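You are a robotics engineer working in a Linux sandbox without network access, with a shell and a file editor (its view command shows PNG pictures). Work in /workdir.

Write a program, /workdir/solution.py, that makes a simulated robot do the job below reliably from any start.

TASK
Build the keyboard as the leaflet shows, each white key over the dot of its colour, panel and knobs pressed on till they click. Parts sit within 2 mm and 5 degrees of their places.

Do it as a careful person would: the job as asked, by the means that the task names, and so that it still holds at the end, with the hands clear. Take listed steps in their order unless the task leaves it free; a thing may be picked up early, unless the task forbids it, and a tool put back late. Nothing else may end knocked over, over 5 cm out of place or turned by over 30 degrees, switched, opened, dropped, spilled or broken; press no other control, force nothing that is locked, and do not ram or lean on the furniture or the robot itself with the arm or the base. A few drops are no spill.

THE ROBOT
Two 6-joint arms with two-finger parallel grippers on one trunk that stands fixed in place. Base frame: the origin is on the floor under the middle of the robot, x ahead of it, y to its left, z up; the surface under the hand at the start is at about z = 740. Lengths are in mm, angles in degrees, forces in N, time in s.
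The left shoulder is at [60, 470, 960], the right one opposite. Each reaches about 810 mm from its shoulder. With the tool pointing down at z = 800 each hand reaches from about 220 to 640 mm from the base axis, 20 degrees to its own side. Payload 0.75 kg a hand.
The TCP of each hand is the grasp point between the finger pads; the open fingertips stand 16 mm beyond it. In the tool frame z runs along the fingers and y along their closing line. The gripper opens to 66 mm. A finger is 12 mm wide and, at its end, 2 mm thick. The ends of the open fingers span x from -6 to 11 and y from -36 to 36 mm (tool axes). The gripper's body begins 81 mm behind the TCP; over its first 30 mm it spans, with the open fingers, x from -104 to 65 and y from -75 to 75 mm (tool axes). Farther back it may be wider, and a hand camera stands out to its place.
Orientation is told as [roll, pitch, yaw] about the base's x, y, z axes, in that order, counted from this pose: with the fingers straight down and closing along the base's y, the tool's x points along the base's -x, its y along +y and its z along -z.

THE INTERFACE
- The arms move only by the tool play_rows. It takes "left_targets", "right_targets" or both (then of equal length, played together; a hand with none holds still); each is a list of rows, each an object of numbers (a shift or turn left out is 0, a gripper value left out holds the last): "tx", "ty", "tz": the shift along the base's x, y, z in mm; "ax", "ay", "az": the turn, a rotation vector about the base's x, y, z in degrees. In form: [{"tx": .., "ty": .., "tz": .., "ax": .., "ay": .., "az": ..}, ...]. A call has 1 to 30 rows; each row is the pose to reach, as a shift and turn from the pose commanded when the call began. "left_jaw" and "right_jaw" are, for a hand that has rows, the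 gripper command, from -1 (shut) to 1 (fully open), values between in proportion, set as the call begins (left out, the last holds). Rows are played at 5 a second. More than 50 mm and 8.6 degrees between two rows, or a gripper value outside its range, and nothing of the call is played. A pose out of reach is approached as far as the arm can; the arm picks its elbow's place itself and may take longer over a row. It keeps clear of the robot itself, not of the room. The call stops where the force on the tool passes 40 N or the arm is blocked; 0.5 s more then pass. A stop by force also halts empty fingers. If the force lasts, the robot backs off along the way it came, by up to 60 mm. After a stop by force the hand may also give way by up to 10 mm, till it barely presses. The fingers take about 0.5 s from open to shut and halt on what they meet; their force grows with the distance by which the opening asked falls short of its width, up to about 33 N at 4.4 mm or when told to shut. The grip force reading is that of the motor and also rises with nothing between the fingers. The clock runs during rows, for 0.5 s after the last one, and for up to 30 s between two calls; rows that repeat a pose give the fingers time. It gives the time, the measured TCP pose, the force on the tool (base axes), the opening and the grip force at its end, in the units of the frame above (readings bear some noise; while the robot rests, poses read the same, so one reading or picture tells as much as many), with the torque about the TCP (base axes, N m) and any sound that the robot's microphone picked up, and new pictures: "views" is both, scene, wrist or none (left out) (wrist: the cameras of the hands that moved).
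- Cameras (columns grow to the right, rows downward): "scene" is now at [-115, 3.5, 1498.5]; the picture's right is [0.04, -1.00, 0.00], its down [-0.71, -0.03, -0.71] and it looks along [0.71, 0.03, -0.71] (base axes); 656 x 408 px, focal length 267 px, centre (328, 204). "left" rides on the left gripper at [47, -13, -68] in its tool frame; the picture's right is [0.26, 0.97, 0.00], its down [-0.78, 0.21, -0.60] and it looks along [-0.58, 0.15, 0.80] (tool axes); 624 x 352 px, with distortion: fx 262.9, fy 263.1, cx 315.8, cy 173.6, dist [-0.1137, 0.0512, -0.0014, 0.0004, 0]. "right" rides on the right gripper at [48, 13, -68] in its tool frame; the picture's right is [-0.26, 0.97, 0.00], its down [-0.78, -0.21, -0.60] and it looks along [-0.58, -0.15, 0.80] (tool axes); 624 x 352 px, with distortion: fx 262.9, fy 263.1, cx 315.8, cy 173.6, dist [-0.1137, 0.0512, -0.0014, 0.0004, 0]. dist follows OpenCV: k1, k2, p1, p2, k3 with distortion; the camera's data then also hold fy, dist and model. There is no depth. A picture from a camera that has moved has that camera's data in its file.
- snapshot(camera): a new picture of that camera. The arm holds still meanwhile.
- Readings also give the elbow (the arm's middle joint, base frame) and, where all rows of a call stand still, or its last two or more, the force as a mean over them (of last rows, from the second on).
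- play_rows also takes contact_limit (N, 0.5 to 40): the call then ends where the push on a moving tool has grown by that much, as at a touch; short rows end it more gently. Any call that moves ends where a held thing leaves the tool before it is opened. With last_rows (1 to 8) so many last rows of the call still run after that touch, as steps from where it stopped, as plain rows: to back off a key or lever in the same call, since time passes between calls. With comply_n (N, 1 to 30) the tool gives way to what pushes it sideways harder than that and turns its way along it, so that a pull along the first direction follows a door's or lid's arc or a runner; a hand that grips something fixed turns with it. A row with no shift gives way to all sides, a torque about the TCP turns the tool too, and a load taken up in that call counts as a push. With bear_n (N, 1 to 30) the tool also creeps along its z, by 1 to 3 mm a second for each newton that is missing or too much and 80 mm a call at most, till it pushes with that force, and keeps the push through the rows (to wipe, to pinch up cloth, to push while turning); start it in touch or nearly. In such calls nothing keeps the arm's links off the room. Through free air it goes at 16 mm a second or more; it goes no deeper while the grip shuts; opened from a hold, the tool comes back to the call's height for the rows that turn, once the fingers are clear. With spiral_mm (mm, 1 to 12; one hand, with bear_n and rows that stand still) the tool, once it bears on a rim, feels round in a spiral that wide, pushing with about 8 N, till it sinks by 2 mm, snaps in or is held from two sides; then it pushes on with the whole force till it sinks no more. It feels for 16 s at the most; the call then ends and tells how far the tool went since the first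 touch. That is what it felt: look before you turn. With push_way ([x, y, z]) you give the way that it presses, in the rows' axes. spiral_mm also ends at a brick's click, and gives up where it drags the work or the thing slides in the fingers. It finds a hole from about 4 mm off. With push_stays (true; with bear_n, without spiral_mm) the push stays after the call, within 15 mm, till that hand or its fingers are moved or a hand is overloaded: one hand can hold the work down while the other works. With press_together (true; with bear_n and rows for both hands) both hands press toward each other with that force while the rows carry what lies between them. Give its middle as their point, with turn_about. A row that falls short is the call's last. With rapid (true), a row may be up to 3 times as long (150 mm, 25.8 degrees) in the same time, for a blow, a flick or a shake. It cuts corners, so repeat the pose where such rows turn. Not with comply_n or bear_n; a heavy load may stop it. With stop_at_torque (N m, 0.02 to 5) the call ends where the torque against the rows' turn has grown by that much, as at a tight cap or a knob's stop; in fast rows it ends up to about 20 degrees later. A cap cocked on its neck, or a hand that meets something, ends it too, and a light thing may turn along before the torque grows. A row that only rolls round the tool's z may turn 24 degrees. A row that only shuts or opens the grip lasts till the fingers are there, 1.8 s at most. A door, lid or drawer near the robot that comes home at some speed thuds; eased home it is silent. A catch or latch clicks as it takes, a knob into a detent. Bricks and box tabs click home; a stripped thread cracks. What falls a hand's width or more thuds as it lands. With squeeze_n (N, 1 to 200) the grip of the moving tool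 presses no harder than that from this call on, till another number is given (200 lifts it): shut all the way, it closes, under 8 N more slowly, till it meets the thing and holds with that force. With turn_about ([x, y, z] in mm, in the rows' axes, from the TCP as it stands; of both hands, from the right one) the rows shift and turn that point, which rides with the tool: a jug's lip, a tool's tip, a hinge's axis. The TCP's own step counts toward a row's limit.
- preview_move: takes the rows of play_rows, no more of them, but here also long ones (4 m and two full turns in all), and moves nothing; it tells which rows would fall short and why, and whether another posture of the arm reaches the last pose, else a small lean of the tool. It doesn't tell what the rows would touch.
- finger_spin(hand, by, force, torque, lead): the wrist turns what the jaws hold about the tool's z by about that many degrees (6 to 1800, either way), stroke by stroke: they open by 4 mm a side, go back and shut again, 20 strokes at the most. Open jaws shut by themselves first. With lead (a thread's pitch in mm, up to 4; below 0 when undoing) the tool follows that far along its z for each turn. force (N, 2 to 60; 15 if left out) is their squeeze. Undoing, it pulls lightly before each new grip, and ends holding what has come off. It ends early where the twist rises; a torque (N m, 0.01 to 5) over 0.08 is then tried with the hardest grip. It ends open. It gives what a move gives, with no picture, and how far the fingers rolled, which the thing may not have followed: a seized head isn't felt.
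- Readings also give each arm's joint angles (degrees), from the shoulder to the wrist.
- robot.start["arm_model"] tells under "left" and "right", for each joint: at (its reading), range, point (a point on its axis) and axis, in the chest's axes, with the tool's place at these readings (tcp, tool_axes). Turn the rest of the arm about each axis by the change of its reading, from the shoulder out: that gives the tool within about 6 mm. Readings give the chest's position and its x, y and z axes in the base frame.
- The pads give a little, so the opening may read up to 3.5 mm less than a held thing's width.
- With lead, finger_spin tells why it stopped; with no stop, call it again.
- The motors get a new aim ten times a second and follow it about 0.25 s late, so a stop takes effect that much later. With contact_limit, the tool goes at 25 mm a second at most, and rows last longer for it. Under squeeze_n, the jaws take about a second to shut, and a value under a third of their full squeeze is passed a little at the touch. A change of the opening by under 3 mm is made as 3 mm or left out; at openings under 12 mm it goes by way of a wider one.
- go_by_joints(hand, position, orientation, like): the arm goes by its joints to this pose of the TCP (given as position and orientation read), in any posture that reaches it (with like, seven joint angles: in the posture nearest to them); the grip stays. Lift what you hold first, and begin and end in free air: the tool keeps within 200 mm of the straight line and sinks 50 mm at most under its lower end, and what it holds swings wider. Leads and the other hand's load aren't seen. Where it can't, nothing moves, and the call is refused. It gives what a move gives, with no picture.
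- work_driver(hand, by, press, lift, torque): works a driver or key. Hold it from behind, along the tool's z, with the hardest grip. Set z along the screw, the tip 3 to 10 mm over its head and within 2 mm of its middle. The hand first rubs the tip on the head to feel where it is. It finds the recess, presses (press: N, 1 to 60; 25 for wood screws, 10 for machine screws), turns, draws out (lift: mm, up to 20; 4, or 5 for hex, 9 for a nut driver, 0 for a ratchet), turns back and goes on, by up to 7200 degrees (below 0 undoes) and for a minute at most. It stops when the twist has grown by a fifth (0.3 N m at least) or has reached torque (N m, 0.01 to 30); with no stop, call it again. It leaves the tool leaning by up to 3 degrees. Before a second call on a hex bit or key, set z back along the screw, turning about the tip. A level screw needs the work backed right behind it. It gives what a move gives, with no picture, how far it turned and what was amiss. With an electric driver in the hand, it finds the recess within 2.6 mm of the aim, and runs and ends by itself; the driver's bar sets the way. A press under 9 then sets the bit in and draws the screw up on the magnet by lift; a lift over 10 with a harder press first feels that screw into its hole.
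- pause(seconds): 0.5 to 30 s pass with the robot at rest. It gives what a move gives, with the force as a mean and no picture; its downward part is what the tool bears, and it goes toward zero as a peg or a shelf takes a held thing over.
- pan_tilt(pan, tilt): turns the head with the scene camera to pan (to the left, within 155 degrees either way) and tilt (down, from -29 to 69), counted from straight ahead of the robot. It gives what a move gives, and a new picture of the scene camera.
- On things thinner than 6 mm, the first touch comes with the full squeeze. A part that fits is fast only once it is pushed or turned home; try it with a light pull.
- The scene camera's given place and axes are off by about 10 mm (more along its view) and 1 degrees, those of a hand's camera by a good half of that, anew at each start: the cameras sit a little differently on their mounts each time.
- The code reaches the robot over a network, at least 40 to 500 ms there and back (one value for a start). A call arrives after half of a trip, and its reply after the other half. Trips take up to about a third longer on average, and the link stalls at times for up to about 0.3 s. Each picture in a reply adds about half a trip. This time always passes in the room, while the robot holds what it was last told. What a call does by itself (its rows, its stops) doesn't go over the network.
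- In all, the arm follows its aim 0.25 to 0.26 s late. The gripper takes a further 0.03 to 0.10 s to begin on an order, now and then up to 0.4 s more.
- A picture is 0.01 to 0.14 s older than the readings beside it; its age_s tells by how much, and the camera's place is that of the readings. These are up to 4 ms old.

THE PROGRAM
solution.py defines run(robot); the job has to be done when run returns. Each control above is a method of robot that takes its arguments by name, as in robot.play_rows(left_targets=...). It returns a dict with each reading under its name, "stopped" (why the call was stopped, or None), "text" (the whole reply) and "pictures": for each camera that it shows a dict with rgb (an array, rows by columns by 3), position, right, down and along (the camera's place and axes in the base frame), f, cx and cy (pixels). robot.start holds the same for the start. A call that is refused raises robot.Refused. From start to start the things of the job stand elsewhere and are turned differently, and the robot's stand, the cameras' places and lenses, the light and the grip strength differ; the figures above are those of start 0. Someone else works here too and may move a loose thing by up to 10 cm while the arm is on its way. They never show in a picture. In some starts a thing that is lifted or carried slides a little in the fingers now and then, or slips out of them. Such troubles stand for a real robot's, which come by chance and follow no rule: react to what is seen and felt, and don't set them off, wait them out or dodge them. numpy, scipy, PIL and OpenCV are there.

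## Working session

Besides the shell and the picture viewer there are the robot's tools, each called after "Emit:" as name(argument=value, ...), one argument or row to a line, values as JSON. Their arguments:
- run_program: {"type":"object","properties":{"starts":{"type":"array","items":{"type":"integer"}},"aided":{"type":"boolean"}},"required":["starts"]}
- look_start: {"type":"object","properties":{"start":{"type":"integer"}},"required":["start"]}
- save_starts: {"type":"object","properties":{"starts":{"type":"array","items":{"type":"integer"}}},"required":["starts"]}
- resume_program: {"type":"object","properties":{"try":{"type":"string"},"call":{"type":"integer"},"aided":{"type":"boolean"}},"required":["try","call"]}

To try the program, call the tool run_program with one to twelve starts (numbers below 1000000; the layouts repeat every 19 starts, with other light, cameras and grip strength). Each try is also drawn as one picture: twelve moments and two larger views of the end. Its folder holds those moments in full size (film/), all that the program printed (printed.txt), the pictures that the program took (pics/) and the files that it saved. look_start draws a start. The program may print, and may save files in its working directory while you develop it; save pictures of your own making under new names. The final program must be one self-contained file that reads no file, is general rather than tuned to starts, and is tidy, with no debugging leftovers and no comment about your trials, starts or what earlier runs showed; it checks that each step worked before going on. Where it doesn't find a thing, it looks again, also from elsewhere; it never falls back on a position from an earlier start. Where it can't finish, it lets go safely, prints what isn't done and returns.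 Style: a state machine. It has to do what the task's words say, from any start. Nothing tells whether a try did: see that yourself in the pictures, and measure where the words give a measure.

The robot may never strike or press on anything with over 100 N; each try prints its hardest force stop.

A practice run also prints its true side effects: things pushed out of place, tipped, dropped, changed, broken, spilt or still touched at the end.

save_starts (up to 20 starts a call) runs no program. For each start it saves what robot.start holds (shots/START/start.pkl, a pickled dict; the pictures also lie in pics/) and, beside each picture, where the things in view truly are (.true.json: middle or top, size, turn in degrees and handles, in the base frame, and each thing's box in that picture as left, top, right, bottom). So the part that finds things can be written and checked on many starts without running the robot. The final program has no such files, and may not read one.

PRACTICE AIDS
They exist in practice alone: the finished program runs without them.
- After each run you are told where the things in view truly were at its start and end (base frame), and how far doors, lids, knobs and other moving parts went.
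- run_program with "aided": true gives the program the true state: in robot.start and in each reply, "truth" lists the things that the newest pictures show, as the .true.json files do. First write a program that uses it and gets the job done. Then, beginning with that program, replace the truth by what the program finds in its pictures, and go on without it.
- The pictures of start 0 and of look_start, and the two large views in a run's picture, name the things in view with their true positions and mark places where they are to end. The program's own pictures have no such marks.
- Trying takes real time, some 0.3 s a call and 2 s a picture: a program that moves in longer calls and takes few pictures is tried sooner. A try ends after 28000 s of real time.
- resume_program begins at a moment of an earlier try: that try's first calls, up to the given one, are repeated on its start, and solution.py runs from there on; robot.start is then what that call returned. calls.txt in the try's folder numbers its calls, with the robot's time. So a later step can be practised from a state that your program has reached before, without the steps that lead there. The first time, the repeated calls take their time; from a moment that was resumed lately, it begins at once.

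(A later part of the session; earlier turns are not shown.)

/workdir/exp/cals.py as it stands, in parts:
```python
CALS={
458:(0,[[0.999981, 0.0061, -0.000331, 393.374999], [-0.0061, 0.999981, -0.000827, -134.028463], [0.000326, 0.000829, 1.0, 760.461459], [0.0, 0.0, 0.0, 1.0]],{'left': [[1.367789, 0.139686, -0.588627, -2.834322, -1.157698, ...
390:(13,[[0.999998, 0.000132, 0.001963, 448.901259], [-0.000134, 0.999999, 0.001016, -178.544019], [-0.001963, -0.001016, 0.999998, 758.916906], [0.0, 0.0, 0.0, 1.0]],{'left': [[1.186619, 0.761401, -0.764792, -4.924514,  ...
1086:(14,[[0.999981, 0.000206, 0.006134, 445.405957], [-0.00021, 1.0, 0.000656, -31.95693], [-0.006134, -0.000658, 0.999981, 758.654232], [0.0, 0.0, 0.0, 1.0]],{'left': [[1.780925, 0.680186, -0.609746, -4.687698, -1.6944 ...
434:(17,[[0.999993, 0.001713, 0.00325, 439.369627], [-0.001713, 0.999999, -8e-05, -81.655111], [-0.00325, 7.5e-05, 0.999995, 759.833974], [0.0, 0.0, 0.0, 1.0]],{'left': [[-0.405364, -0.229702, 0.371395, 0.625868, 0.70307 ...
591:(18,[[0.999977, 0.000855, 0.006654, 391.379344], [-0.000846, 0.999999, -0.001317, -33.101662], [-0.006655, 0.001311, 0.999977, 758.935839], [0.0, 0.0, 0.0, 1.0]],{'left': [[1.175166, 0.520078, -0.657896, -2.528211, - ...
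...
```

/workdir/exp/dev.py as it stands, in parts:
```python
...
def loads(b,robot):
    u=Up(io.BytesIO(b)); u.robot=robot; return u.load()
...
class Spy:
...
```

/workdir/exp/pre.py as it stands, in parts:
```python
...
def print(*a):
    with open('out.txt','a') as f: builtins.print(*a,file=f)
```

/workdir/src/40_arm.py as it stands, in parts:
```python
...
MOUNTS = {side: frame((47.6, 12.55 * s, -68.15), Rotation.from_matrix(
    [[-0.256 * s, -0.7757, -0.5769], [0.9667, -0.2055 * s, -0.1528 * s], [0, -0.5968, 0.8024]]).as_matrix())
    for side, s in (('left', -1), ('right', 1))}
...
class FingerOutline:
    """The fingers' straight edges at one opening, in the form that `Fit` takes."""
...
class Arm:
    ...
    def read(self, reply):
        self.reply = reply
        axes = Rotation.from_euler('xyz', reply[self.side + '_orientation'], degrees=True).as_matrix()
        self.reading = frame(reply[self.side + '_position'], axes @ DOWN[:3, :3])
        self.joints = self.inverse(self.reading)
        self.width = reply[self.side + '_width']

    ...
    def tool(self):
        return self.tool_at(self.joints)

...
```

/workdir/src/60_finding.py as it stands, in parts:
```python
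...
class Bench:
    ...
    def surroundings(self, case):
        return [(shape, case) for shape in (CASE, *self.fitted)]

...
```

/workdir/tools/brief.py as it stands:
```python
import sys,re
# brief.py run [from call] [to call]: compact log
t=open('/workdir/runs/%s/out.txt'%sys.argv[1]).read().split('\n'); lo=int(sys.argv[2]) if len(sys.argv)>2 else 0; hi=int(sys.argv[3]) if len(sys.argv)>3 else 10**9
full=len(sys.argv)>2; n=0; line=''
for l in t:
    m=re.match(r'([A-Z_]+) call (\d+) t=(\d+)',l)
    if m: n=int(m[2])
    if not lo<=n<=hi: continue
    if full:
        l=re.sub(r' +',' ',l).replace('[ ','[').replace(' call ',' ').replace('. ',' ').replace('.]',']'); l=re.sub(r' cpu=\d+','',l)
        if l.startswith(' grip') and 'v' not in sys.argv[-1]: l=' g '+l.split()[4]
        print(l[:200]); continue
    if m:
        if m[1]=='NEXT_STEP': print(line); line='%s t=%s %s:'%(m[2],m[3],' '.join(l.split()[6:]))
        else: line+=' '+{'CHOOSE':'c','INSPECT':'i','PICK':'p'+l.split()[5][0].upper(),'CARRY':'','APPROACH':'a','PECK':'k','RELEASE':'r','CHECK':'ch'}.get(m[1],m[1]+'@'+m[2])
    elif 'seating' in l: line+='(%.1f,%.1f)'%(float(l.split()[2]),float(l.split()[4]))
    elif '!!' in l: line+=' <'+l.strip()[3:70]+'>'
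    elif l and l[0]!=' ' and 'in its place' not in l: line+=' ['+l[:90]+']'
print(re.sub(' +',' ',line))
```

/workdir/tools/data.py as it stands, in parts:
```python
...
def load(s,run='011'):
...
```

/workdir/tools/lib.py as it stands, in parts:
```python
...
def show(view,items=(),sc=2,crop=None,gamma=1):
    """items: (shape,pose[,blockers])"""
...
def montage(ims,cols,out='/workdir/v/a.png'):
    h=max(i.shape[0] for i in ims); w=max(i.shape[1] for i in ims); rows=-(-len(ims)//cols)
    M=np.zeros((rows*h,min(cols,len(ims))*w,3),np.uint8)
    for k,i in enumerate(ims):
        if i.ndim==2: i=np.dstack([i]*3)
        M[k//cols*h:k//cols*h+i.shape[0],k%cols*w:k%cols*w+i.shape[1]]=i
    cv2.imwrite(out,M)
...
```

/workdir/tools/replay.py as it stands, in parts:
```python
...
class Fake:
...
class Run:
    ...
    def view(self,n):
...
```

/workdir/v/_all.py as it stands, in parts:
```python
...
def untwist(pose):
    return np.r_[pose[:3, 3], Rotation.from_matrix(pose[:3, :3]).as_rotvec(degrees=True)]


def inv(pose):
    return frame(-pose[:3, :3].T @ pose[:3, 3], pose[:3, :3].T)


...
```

```bash
cd /workdir; sed -i "s/'p'+l.split()\[5\]\[0\].upper()/'p'+(l.split()+['?']*3)[5][0].upper()/" tools/brief.py; for s in 0 13 14 17 18; do echo == $s; python3 tools/brief.py 017_start$s | tail -n $([ $s = 0 ] && echo 2 || ([ $s = 14 ] && echo 1 || echo 9)); done; python3 tools/brief.py 017_start0 39 84
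```

```text
== 0
384 t=1211 black key 3: c i pL  STAGE@391 c i pR  a k(7.2,18.4) k(0.8,2.0) r ch(2.9,10.0)
412 t=1306 black key 4: c i pL STAGE@419 c i pR <428 right hand out of reach, approached as far as the arm can: row > [stopped: out of reach] BACK_OFF@428 c i <431 right hand out of reach, approached as far as the arm can: row > [stopped: out of reach] BACK_OFF@431 c i <434 right hand out of reach, approached as far as the arm can: row > [stopped: out of reach] BACK_OFF@434 c i <437 right hand out of reach, approached as far as the arm can: row > [stopped: out of reach] BACK_OFF@437 c i pR <442 right hand out of reach, approached as far as the arm can: row > [stopped: out of reach] BACK_OFF@442 c i <445 right hand out of reach, approached as far as the arm can: row > [stopped: out of reach] BACK_OFF@445 c i <448 right hand out of reach, approached as far as the arm can: row > [stopped: out of reach] BACK_OFF@448 c i <451 right hand out of reach, approached as far as the arm can: row > [stopped: out of reach] GIVE_UP@451 [not done: black key 4, black key 5, wheel, panel, knob 1, knob 2, knob 3] FINISH@451 END@452
== 13
 SURVEY@2
17 t=86 contact strip: c i pR a k(0.5,6.4) k(3.0,6.4) k(0.7,6.5) k(1.1,6.6) k(1.4,6.4) k(1.4,6.6) k(6.3,23.5) k(3.5,19.4) k(1.3,18.0) k(5.1,20.6) k STAGE@56 c i pR a k(8.0,23.9) k(4.5,6.9) k(2.2,6.6) k(3.0,23.8) k(5.1,24.1) k(5.4,25.6) k(4.7,22.8) k(1.3,14.9) k(0.9,13.8) k(3.8,14.1) k HAND_OVER@102 HAND_OVER@113 STAGE@124 c i pR a k(8.8,19.7) k(7.2,20.4) k(8.9,20.3) k(2.0,15.4) k(2.3,15.3) k(2.0,15.9) k(2.9,15.4) k(0.9,15.1) k(2.8,15.2) k(3.1,15.3) k GIVE_UP@167 [not done: contact strip, wheel, panel, knob 1, knob 2, knob 3] FINISH@167 END@168
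== 14
108 t=358 : FINISH@108 END@109
== 17
 SURVEY@2
17 t=79 panel: c i pL STAGE@26 c i pR a k(4.9,20.7) k(5.6,20.9) k(5.5,21.3) k(6.1,21.4) k(5.7,21.2) k(4.2,21.1) k(10.5,21.2) k(3.5,21.3) k(1.4,21.2) k(4.9,21.2) k STAGE@74 c i pR a k(4.0,20.9) k(3.7,20.9) k(7.6,21.4) k(6.0,21.3) k(5.8,21.3) k(10.4,21.2) k(6.2,21.3) k(6.0,21.3) k(3.8,21.4) k(5.8,21.4) k STAGE@120 c i pR a k(1.4,5.0) r PRESS@137 <143 heard: snap> <144 stopped in row 3 (right hand): the force on the tool passed its> [stopped: stopped in row 3 (right hand): the force on the tool passed its limit at 40 N (th] BACK_OFF@144 c FIND@145 GIVE_UP@194 [not done: panel, knob 1, pink key, black key 1, black key 2, black key 3, black key 4, bla] FINISH@194 END@195
== 18
 SURVEY@2
17 t=78 yellow key: c i pL HAND_OVER@23 HAND_OVER@34 HAND_OVER@45 HAND_OVER@56 HAND_OVER@65 HAND_OVER@74 HAND_OVER@83 HAND_OVER@92 GIVE_UP@101 [not done: yellow key, black key 3, wheel] STAGE@101 FINISH@105 END@106
NEXT_STEP 39 t=176 left contact strip
CHOOSE 39 t=176 left contact strip
 -> right strip [190 -227 -3 0 0 0] cost 0.3 fit 0.2 site [0.0 0.0 3.2] lean 0 open 27
INSPECT 40 t=183 right contact strip
 observe 41 right gone: [] new: []
 measure 41 42 True strip [-1.1 0.7 0.3 -0.5 -0.1 -0.5] at [188.6 -225.8 -2.4 0.0 -0.0 -0.0]
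 -> right strip [189 -226 -2 0 -0 -0] cost 0.3 fit 0.2 site [0.0 0.0 3.2] lean 0 open 27
PICK 42 t=192 right contact strip
 sink 44 drop 11.0 miss [0.28 -0.02 -0.24] [0.1 -0.1 -0.1] q [13 49 68 -1 62 -81] F [0.5, 0.5, 2.5]
 g 12.3
 held 46 share 0.89 change [1.4 -0.3 -0.1 0.0 -0.0 -0.0]
CARRY 46 t=201 right contact strip
APPROACH 46 t=201 right contact strip
 held 47 share 0.99 change [-1.1 0.6 1.8 -0.0 0.7 -0.3]
 case 47 [0.10 0.25 -0.04 0.04 -0.20 -0.05]
PECK 47 t=206 right contact strip
 sink 49 drop 13.0 miss [-0.76 1.24 2.18] [0.0 -0.3 -0.0] q [40 47 71 -1 60 -54] F [2.4, 1.9, 3.3]
 held 49 share 0.99 change [-0.1 -0.0 -0.0 0.0 -0.0 -0.0]
 case 49 [-0.34 -0.18 0.26 -0.04 0.04 -0.00]
 seating aside 1.42 rise 4.39 [-0.47 1.35 3.97 0.33 -0.05 0.03]
RELEASE 49 t=211 right contact strip
 g 21.3
CHECK 51 t=214 right contact strip
 g 65.7
 case 52 [0.17 0.14 -0.17 0.08 0.07 0.06]
 seating aside 1.25 rise -0.75 [0.05 1.22 -0.87 0.09 0.00 0.18]
contact strip is in its place
NEXT_STEP 52 t=216 right red key
CHOOSE 52 t=216 right red key
 -> left red [-63 300 -12 -9 -1 -3] cost 1.7 fit 1.0 site [52.0 4.7 12.4] lean 44 open 26
INSPECT 53 t=221 left red key
 observe 54 left gone: [] new: []
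 measure 54 55 True red [-0.5 0.2 -0.8 0.2 -0.1 0.0] at [-63.0 303.6 -10.4 -0.1 -0.2 -3.0]
 -> left red [-63 304 -10 -0 -0 -3] cost 1.7 fit 1.0 site [52.0 4.7 12.4] lean 42 open 26
PICK 55 t=233 left red key
 sink 57 drop 11.0 miss [1.37 -0.03 1.47] [-0.0 -0.2 0.2] q [57 30 123 -87 34 -43] F [-3.3, 3.0, 3.9]
 g 12.2
 held 59 share 0.78 change [-3.6 0.7 5.0 -0.0 -0.4 -0.3]
CARRY 59 t=242 left red key
APPROACH 59 t=242 left red key
 held 60 share 0.85 change [-0.1 0.0 -0.1 0.1 -2.8 0.2]
 case 60 [0.08 0.34 -0.14 -0.14 -0.10 -0.02]
PECK 60 t=247 left red key
 sink 62 drop 9.0 miss [2.24 -2.80 12.09] [-0.6 1.0 0.0] q [61 63 42 -36 61 -102] F [-6.5, 11.7, 11.8]
 held 62 share 0.81 change [-0.1 0.1 0.4 0.0 -3.8 0.1]
 case 62 [-0.02 -0.10 0.39 -0.06 0.16 -0.05]
 seating aside 3.50 rise 22.61 [3.15 -2.51 15.86 -0.36 -4.95 -0.16]
PECK 63 t=254 left red key
 sink 65 drop 8.5 miss [2.04 -2.52 11.83] [-0.3 1.2 -0.1] q [60 64 38 -31 64 -106] F [-2.2, 4.4, 9.7]
 held 65 share 0.77 change [-0.5 0.1 0.7 0.0 -4.8 0.2]
 case 65 [0.31 0.08 -0.20 0.10 -0.04 0.09]
 seating aside 3.40 rise 23.71 [2.89 -2.65 15.62 -0.46 -5.95 0.02]
PECK 66 t=261 left red key
CARRY 66 t=261 left red key
STAGE 66 t=261 left red key
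 sink 69 drop 4.0 miss [0.05 -0.36 5.21] [-0.1 0.1 -0.2] q [64 49 74 -30 65 -67] F [-4.9, 9.1, 6.6]
 g 24.1
CHOOSE 71 t=274 left red key
 -> right red [-71 152 -10 -0 -0 30] cost 1.2 fit 0.7 site [52.0 4.7 12.4] lean 33 open 26
INSPECT 72 t=279 right red key
 observe 73 right gone: [] new: []
 measure 73 74 True red [-0.3 -0.4 0.2 0.2 -0.1 -0.1] at [-68.1 152.5 -10.6 0.0 0.0 30.1]
 -> right red [-68 152 -11 0 0 30] cost 1.2 fit 0.7 site [52.0 4.7 12.4] lean 33 open 26
PICK 74 t=291 right red key
 sink 76 drop 11.0 miss [0.38 0.28 1.07] [-0.0 0.3 0.1] q [67 47 79 -39 32 -119] F [-2.1, -5.5, 3.1]
 g 12.2
 held 78 share 0.79 change [-0.8 -0.0 1.3 0.1 -1.3 -0.1]
CARRY 78 t=300 right red key
APPROACH 78 t=300 right red key
 held 79 share 0.94 change [-0.1 -0.0 -0.1 -0.0 -0.0 -0.1]
 case 79 [-0.23 0.27 0.53 -0.03 0.40 -0.11]
PECK 79 t=304 right red key
 sink 81 drop 12.0 miss [-0.23 0.02 0.51] [-0.1 -0.0 -0.2] q [56 46 75 -38 46 -105] F [-0.6, 0.0, 3.8]
 held 81 share 0.96 change [0.0 0.0 -0.0 0.0 0.0 -0.0]
 case 81 [0.30 -0.48 -0.11 0.29 -0.12 -0.01]
 seating aside 0.80 rise 5.31 [-0.44 0.43 5.23 -0.45 0.21 0.14]
RELEASE 81 t=309 right red key
 g 19.2
CHECK 83 t=313 right red key
 g 65.7
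 case 84 [-0.13 0.33 -0.16 -0.34 -0.09 0.02]
 seating aside 0.22 rise -0.20 [0.14 -0.07 -0.50 0.46 -0.22 0.15]
red key is in its place
NEXT_STEP 84 t=315 right orange key
CHOOSE 84 t=315 right orange key
 -> right orange [-72 -333 -9 5 7 -105] cost 0.9 fit 0.7 site [52.0 0.0 12.4] lean 26 open 26
INSPECT 84 t=315 right orange key
 observe 85 right gone: [] new: []
 measure 85 86 True orange [0.1 0.5 0.0 0.5 0.1 -0.2] at [-72.2 -332.5 -8.9 5.1 5.6 -104.7]
 -> right orange [-72 -333 -9 5 6 -105] cost 0.9 fit 0.7 site [52.0 0.0 12.4] lean 27 open 26
```

```bash
cd /workdir/tools; cat >> replay.py <<'EOF'
    def after(self,n):
        nme,k,blob=next(s for s in self.states if s[1]>=n)
        return loads(blob,Spy(Fake(self,0)))
    def pic(self,n,sc=1.0,case=True,things=False,gamma=.8,crop=None,fingers=False):
        v=self.view(n); b=self.after(n); a=b.arms[v.side=='right']; items=[]
        if a.load is not None: items.append((a.load.shape,v.tool@a.load.held))
        if case and b.bench is not None:
            c=b.case if b.case is not None else b.bench.case; sur=b.bench.surroundings(c)
            items+= [(s,p,[x for x in sur if x[0] is not s]+items[:a.load is not None]) for s,p in sur]
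        if things: items+=[(t.shape,t.pose) for t in b.bench.things]
        if fingers: v.free=v.inside; items.append((FingerOutline(v.width),v.tool))
        im=show(v,items,sc=sc,gamma=gamma,crop=crop); cv2.putText(im,str(n),(5,18),0,.6,(0,255,0),2); return im
EOF
cat > pics.py <<'EOF'
from replay import *
# pics.py run n1,n2 [scale] [cols] [flags t=things f=fingers n=no case] [crop l,t,r,b]
a=sys.argv; R=Run(a[1]); fl=a[5] if len(a)>5 else ''
montage([R.pic(int(n),float(a[3]) if len(a)>3 else 1.0,'n' not in fl,'t' in fl,.55 if 'g' in fl else .8,eval(a[6]) if len(a)>6 else None,'f' in fl) for n in a[2].split(',')],int(a[4]) if len(a)>4 else 3)
EOF
python3 pics.py 017_start0 55,59,60,62 1.4 2 tf; python3 - <<'EOF'
from replay import *
for r in ('017_start0',):
    R=Run(r); b=R.after(30)
    for a in b.arms: builtins.print(a.side,a.offsets,untwist(a.seat),untwist(inv(MOUNTS[a.side])@a.mount), a.mount[:3,3])
exec(open('/workdir/exp/cals.py').read().split('def precal')[0])
for k,(st,case,d) in CALS.items():
    for s in d: builtins.print(st,s,np.array(d[s][0]),untwist(np.array(d[s][1])),untwist(inv(MOUNTS[s])@np.array(d[s][2])))
EOF
```

```text
left [ 1.35  0.36 -0.87 -2.82 -1.11 -1.25] [-0.66  0.07  0.12  0.2   0.6   0.02] [ 2.83  0.19 -1.54 -0.42 -0.42 -0.14] [ 49.06 -10.01 -69.5 ]
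right [-1.06 -0.23  0.03  1.87  0.11  2.71] [-0.84 -0.01  0.63 -0.06  0.65  0.03] [ 3.16 -3.06  4.73 -0.02  0.58  0.43] [ 46.44  15.51 -62.53]
0 left [ 1.37  0.14 -0.59 -2.83 -1.16 -1.28] [-0.56  0.23 -0.07  0.21  0.58  0.02] [ 2.81  0.04 -1.05 -0.37 -0.42 -0.14]
0 right [-1.   -0.27  0.06  1.85  0.12  2.79] [-0.71  0.1   0.12 -0.11  0.65  0.04] [ 3.2  -3.18  5.08  0.    0.54  0.41]
13 left [ 1.19  0.76 -0.76 -4.92 -1.13  0.14] [-0.5   0.05  0.39  0.15  0.66 -0.  ] [ 3.72  1.4  -5.29 -1.21  0.17  0.05]
13 right [-0.22  0.23 -0.6   1.79 -1.98 -3.55] [-0.62  0.08 -0.01 -0.22  0.58 -0.04] [-2.91 -5.13  5.96 -0.53  0.03 -0.29]
14 left [ 1.78  0.68 -0.61 -4.69 -1.69 -1.94] [-0.77 -0.03 -0.16  0.29  0.54  0.03] [  1.07   0.35 -13.81  -0.28   0.32  -0.48]
14 right [ 0.95  0.42 -0.58 -2.13 -1.26  0.2 ] [-0.63  0.12 -0.38 -0.14  0.64  0.  ] [ 1.36 -0.02 -1.7  -0.44  0.45  0.6 ]
17 left [-0.41 -0.23  0.37  0.63  0.7  -0.65] [-0.52  0.1   0.6   0.11  0.73  0.01] [ 4.    5.64  1.95 -1.6   0.42  0.15]
17 right [-1.04 -0.23  0.18  2.94  0.47 -3.82] [-0.79  0.07 -0.02 -0.07  0.71 -0.04] [ 3.49 -1.92  8.48 -1.05  0.41  0.28]
18 left [ 1.18  0.52 -0.66 -2.53 -0.54 -0.14] [-0.58  0.01 -0.33  0.31  0.72  0.  ] [ 0.4   3.4  13.33 -0.94 -0.36  0.25]
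18 right [ 0.8   0.35 -0.26 -2.04 -0.44 -2.  ] [-0.64  0.24 -0.1  -0.15  0.64 -0.03] [-0.15 -6.35 11.46 -1.26 -0.28 -0.1 ]
```

```bash
cd /workdir; wc -l src/*.py; cat src/00_head.py src/10_frames.py src/20_shapes.py src/25_parts.py
```

```text
   15 src/00_head.py
   55 src/10_frames.py
   95 src/20_shapes.py
   41 src/25_parts.py
  183 src/30_views.py
  257 src/40_arm.py
   81 src/50_calibration.py
  295 src/60_finding.py
  304 src/70_planning.py
  445 src/80_builder.py
 1771 total
"""Builds the toy keyboard: contact strip, white keys, black keys, wheel, panel and knobs.

Lengths are in mm and angles in degrees. Poses are 4x4 matrices in the robot's base frame.
"""
import copy
import functools
import itertools

import cv2
import numpy as np
from scipy.optimize import least_squares
from scipy.spatial import cKDTree
from scipy.spatial.transform import Rotation


# ---------------------------------------------------------------- frames

SAME = np.eye(4)


def frame(position, axes):
    pose = np.eye(4)
    pose[:3, :3], pose[:3, 3] = axes, position
    return pose


def shift(x=0.0, y=0.0, z=0.0):
    pose = np.eye(4)
    pose[:3, 3] = x, y, z
    return pose


def turn(axis, angle):
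    i, j = {'x': (1, 2), 'y': (2, 0), 'z': (0, 1)}[axis]
    pose = np.eye(4)
    pose[i, i] = pose[j, j] = np.cos(np.radians(angle))
    pose[j, i] = np.sin(np.radians(angle))
    pose[i, j] = -pose[j, i]
    return pose


def twist(motion):
    """The pose for a shift and a rotation vector."""
    return frame(motion[:3], cv2.Rodrigues(np.radians(motion[3:6]))[0])


def untwist(pose):
    return np.r_[pose[:3, 3], Rotation.from_matrix(pose[:3, :3]).as_rotvec(degrees=True)]


def inv(pose):
    return frame(-pose[:3, :3].T @ pose[:3, 3], pose[:3, :3].T)


def apply(pose, points):
    return np.asarray(points, float) @ pose[:3, :3].T + pose[:3, 3]


def norm(vectors):
    return np.linalg.norm(vectors, axis=-1)


def heading(vector):
    return np.degrees(np.arctan2(vector[1], vector[0]))


def angle_between(a, b):
    return np.degrees(np.arccos(np.clip(np.dot(a, b) / (norm(a) * norm(b)), -1, 1)))


# ---------------------------------------------------------------- shapes

class Solid:
    """A convex prism over an anticlockwise outline, or a frustum from it up to a second one."""

    def __init__(self, outline, bottom, top, place=SAME, smooth=False, roof=None):
        n = len(outline)
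        foot, roof = np.c_[outline, np.full(n, bottom)], np.c_[outline if roof is None else roof, np.full(n, top)]
        sides = np.cross(np.roll(foot, -1, 0) - foot, roof - foot)
        self.corners = apply(place, np.r_[foot, roof])
        self.normals = np.r_[sides / norm(sides)[:, None], [[0, 0, -1], [0, 0, 1]]] @ place[:3, :3].T
        self.offsets = (self.normals @ self.corners.T).max(1)
        self.edges = []
        for i in range(n):
            j = (i + 1) % n
            self.edges += [(i, j, i, n, False), (n + i, n + j, i, n + 1, False), (j, n + j, i, j, smooth)]

    def moved(self, pose):
        other = copy.copy(self)
        other.corners, other.normals = apply(pose, self.corners), self.normals @ pose[:3, :3].T
        other.offsets = self.offsets + other.normals @ pose[:3, 3]
        return other

    def depth(self, points):
        """How far points lie inside (negative: outside)."""
        return (self.offsets - points @ self.normals.T).min(-1)

    def hides(self, points, eye):
        room = self.offsets - 0.15 - points @ self.normals.T
        rate = (eye - points) @ self.normals.T
        reach = room / np.where(np.abs(rate) < 1e-9, 1e-9, rate)
        enter = np.where(rate < 0, reach, 0).max(1)
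        return np.maximum(enter, 0) < np.where(rate >= 0, reach, 1).min(1)


def rectangle(x0, x1, y0, y1):
    return [(x0, y0), (x1, y0), (x1, y1), (x0, y1)]


def box(x0, x1, y0, y1, z0, z1):
    return Solid(rectangle(x0, x1, y0, y1), z0, z1)


def circle(x, y, radius, count):
    angles = np.arange(count) * 2 * np.pi / count
    return np.c_[x + radius * np.cos(angles), y + radius * np.sin(angles)]


def cylinder(x, y, radius, z0, z1, place=SAME, count=24):
    return Solid(circle(x, y, radius * (1 + 3.3 / count ** 2), count), z0, z1, place, smooth=True)


def ring(x, y, z, radius, facing=1):
    """Edge samples of a flat round mark: point, tangent, the two faces' normals, smoothness."""
    flat = circle(0, 0, 1, 16 if radius > 4 else 10)
    return [np.r_[x + radius * c, y + radius * s, z, -s, c, 0, 0, 0, facing, 0, 0, facing, 0] for c, s in flat]


class Shape:
    """A union of solids with samples along its creases. Tone: 1 for white, -1 for black, else 0."""

    def __init__(self, solids, marks=(), tone=0, step=3.0):
        self.solids, self.tone = solids, tone
        rows = []
        for solid in solids:
            for i, j, first, second, smooth in solid.edges:
                a, b = solid.corners[i], solid.corners[j]
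                count = max(1, round(norm(b - a) / step))
                rest = np.r_[(b - a) / norm(b - a), solid.normals[first], solid.normals[second], smooth]
                rows += [np.r_[a + (b - a) * (k + 0.5) / count, rest] for k in range(count)]
        rows = np.array(rows)
        covered = [self.depth(rows[:, :3] + 0.1 * sign * (rows[:, 6:9] - rows[:, 9:12]) * (1 - rows[:, 12:])) > 0
                   for sign in (1, -1)]
        buried = self.depth(rows[:, :3] + 0.1 * (rows[:, 6:9] + rows[:, 9:12])) > 0
        rows = rows[~buried & ((covered[0] == covered[1]) | (rows[:, 12] > 0))]
        self.samples = np.array(list(rows) + [row for mark in marks for row in mark])
        self.corners = np.concatenate([solid.corners for solid in solids])
        self.low, self.high = self.corners.min(0), self.corners.max(0)
        self.middle = (self.low + self.high) / 2

    def moved(self, pose):
        other = copy.copy(self)
        other.solids, other.corners = [solid.moved(pose) for solid in self.solids], apply(pose, self.corners)
        ways = self.samples[:, 3:12].reshape(-1, 3, 3) @ pose[:3, :3].T
        other.middle = apply(pose, self.middle)
        other.samples = np.c_[apply(pose, self.samples[:, :3]), ways.reshape(-1, 9), self.samples[:, 12]]
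        return other

    def depth(self, points):
        return np.max([solid.depth(points) for solid in self.solids], 0)

    def hides(self, points, eye):
        return np.any([solid.hides(points, eye) for solid in self.solids], 0)


# ---------------------------------------------------------------- the kit
# The case's frame lies on its floor in the middle of the row of dots, x to the back, y to the left.
# Each part's frame has the same axes when the part is in its place.

TABLE_Z = 740.0
MAT_Z = 749.0
MAT_LEVEL = -10.5
RAIL_Z = 9.6
PIN_Z = 21.9
DECK_Z = 27.1
FRONT_PINS = [(3.5 - i) * 23.5 for i in range(8)]
REAR_PINS = [86.95, 58.75, 30.55, 16.79, -10.07, -36.93, -63.79, -82.25]
BLACK_PINS = [72.85, 44.65, 3.36, -23.5, -50.36]
SHAFTS = [60.0, 0.0, -60.0]

CASE_WALLS = [box(-20.5, -15.7, -102.7, 148.8, 0, 11.4), box(-15.7, 148.7, -102.7, -95.8, 0, 27.1),
              box(-15.7, 84.1, 143.5, 148.8, 0, 15.0), box(-15.7, 84.1, 95.7, 101.7, 0, 23.3),
              box(84.1, 148.7, 95.7, 148.8, 0, 27.1), box(113.4, 148.7, -95.8, 95.7, 0, DECK_Z)]
CASE_BASE = box(-20.5, 148.7, -102.7, 148.8, -10.5, 0)
CASE = Shape([CASE_BASE] + CASE_WALLS
             + [box(x - 3.9, x + 3.9, -93.9, 93.9, 0, RAIL_Z) for x in (20, 44, 102)]
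             + [box(x0, x1, y - 2.5, y + 2.5, 0, 28.5) for x0, x1 in ((21.5, 28.2), (39.2, 45.9)) for y in (111.3, 133.3)]
             + [cylinder(128, y, radius, DECK_Z, top, count=12) for y in SHAFTS for radius, top in ((4.5, 35), (3, 47.3))],
             [ring(0, y, 0, 7.4) for y in FRONT_PINS], step=4.0)
CASE_HULL = Shape([box(-20.5, 148.7, -102.7, 148.8, -10.5, 11.4), box(-15.7, 148.7, -102.7, 101.7, 11.4, DECK_Z),
                   box(20, 148.7, 101.7, 148.8, 11.4, DECK_Z)], step=50)
CASE_LAYERS = [(Shape([CASE_BASE]), -1), (Shape(CASE_WALLS), 1)]


def white_key(offset, tail):
    return Shape([box(-34, 13.7, -11, 11, 0, 15.7), box(13.7, 91, offset - tail / 2, offset + tail / 2, 0, 15.7)],
                 [ring(-18.1, 0, 15.7, 7.45), ring(0, 0, 0, 1.9, -1), ring(82, offset, 0, 1.9, -1)], tone=1)


WHITE_KEYS = [white_key(rear - front, tail) for front, rear, tail in zip(FRONT_PINS, REAR_PINS, [12.6] * 3 + [11.95] * 4 + [22])]
BLACK_KEY = Shape([box(-9, 67, -5.9, 5.9, 0, 15.8),
                   Solid(rectangle(-8.8, 44.7, -5.75, 5.75), 15.8, 26.8, roof=rectangle(-3.1, 44.7, -5.3, 5.3))], step=2.0)
STRIP = Shape([box(-6.9, 6.9, -92, 92, 0, 5.9)], [ring(0, y, 5.9, 2.2) for y in (-86, 86)])
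PANEL = Shape([box(-36.7, 17.3, -93.4, 93.4, 0, 7.7)], [ring(0, y, 7.7, 4.9) for y in SHAFTS], tone=1)
KNOB = Shape([cylinder(0, 0, 9.6, 0, 15.6)], [ring(0, 0, 16.4, 7.2)], tone=-1, step=2.0)
WHEEL = Shape([cylinder(0, 0, 19.8, -6.7, 6.7, turn('x', 90), 32), cylinder(0, 0, 3, -14, 14, turn('x', 90), 12)], tone=-1)
```

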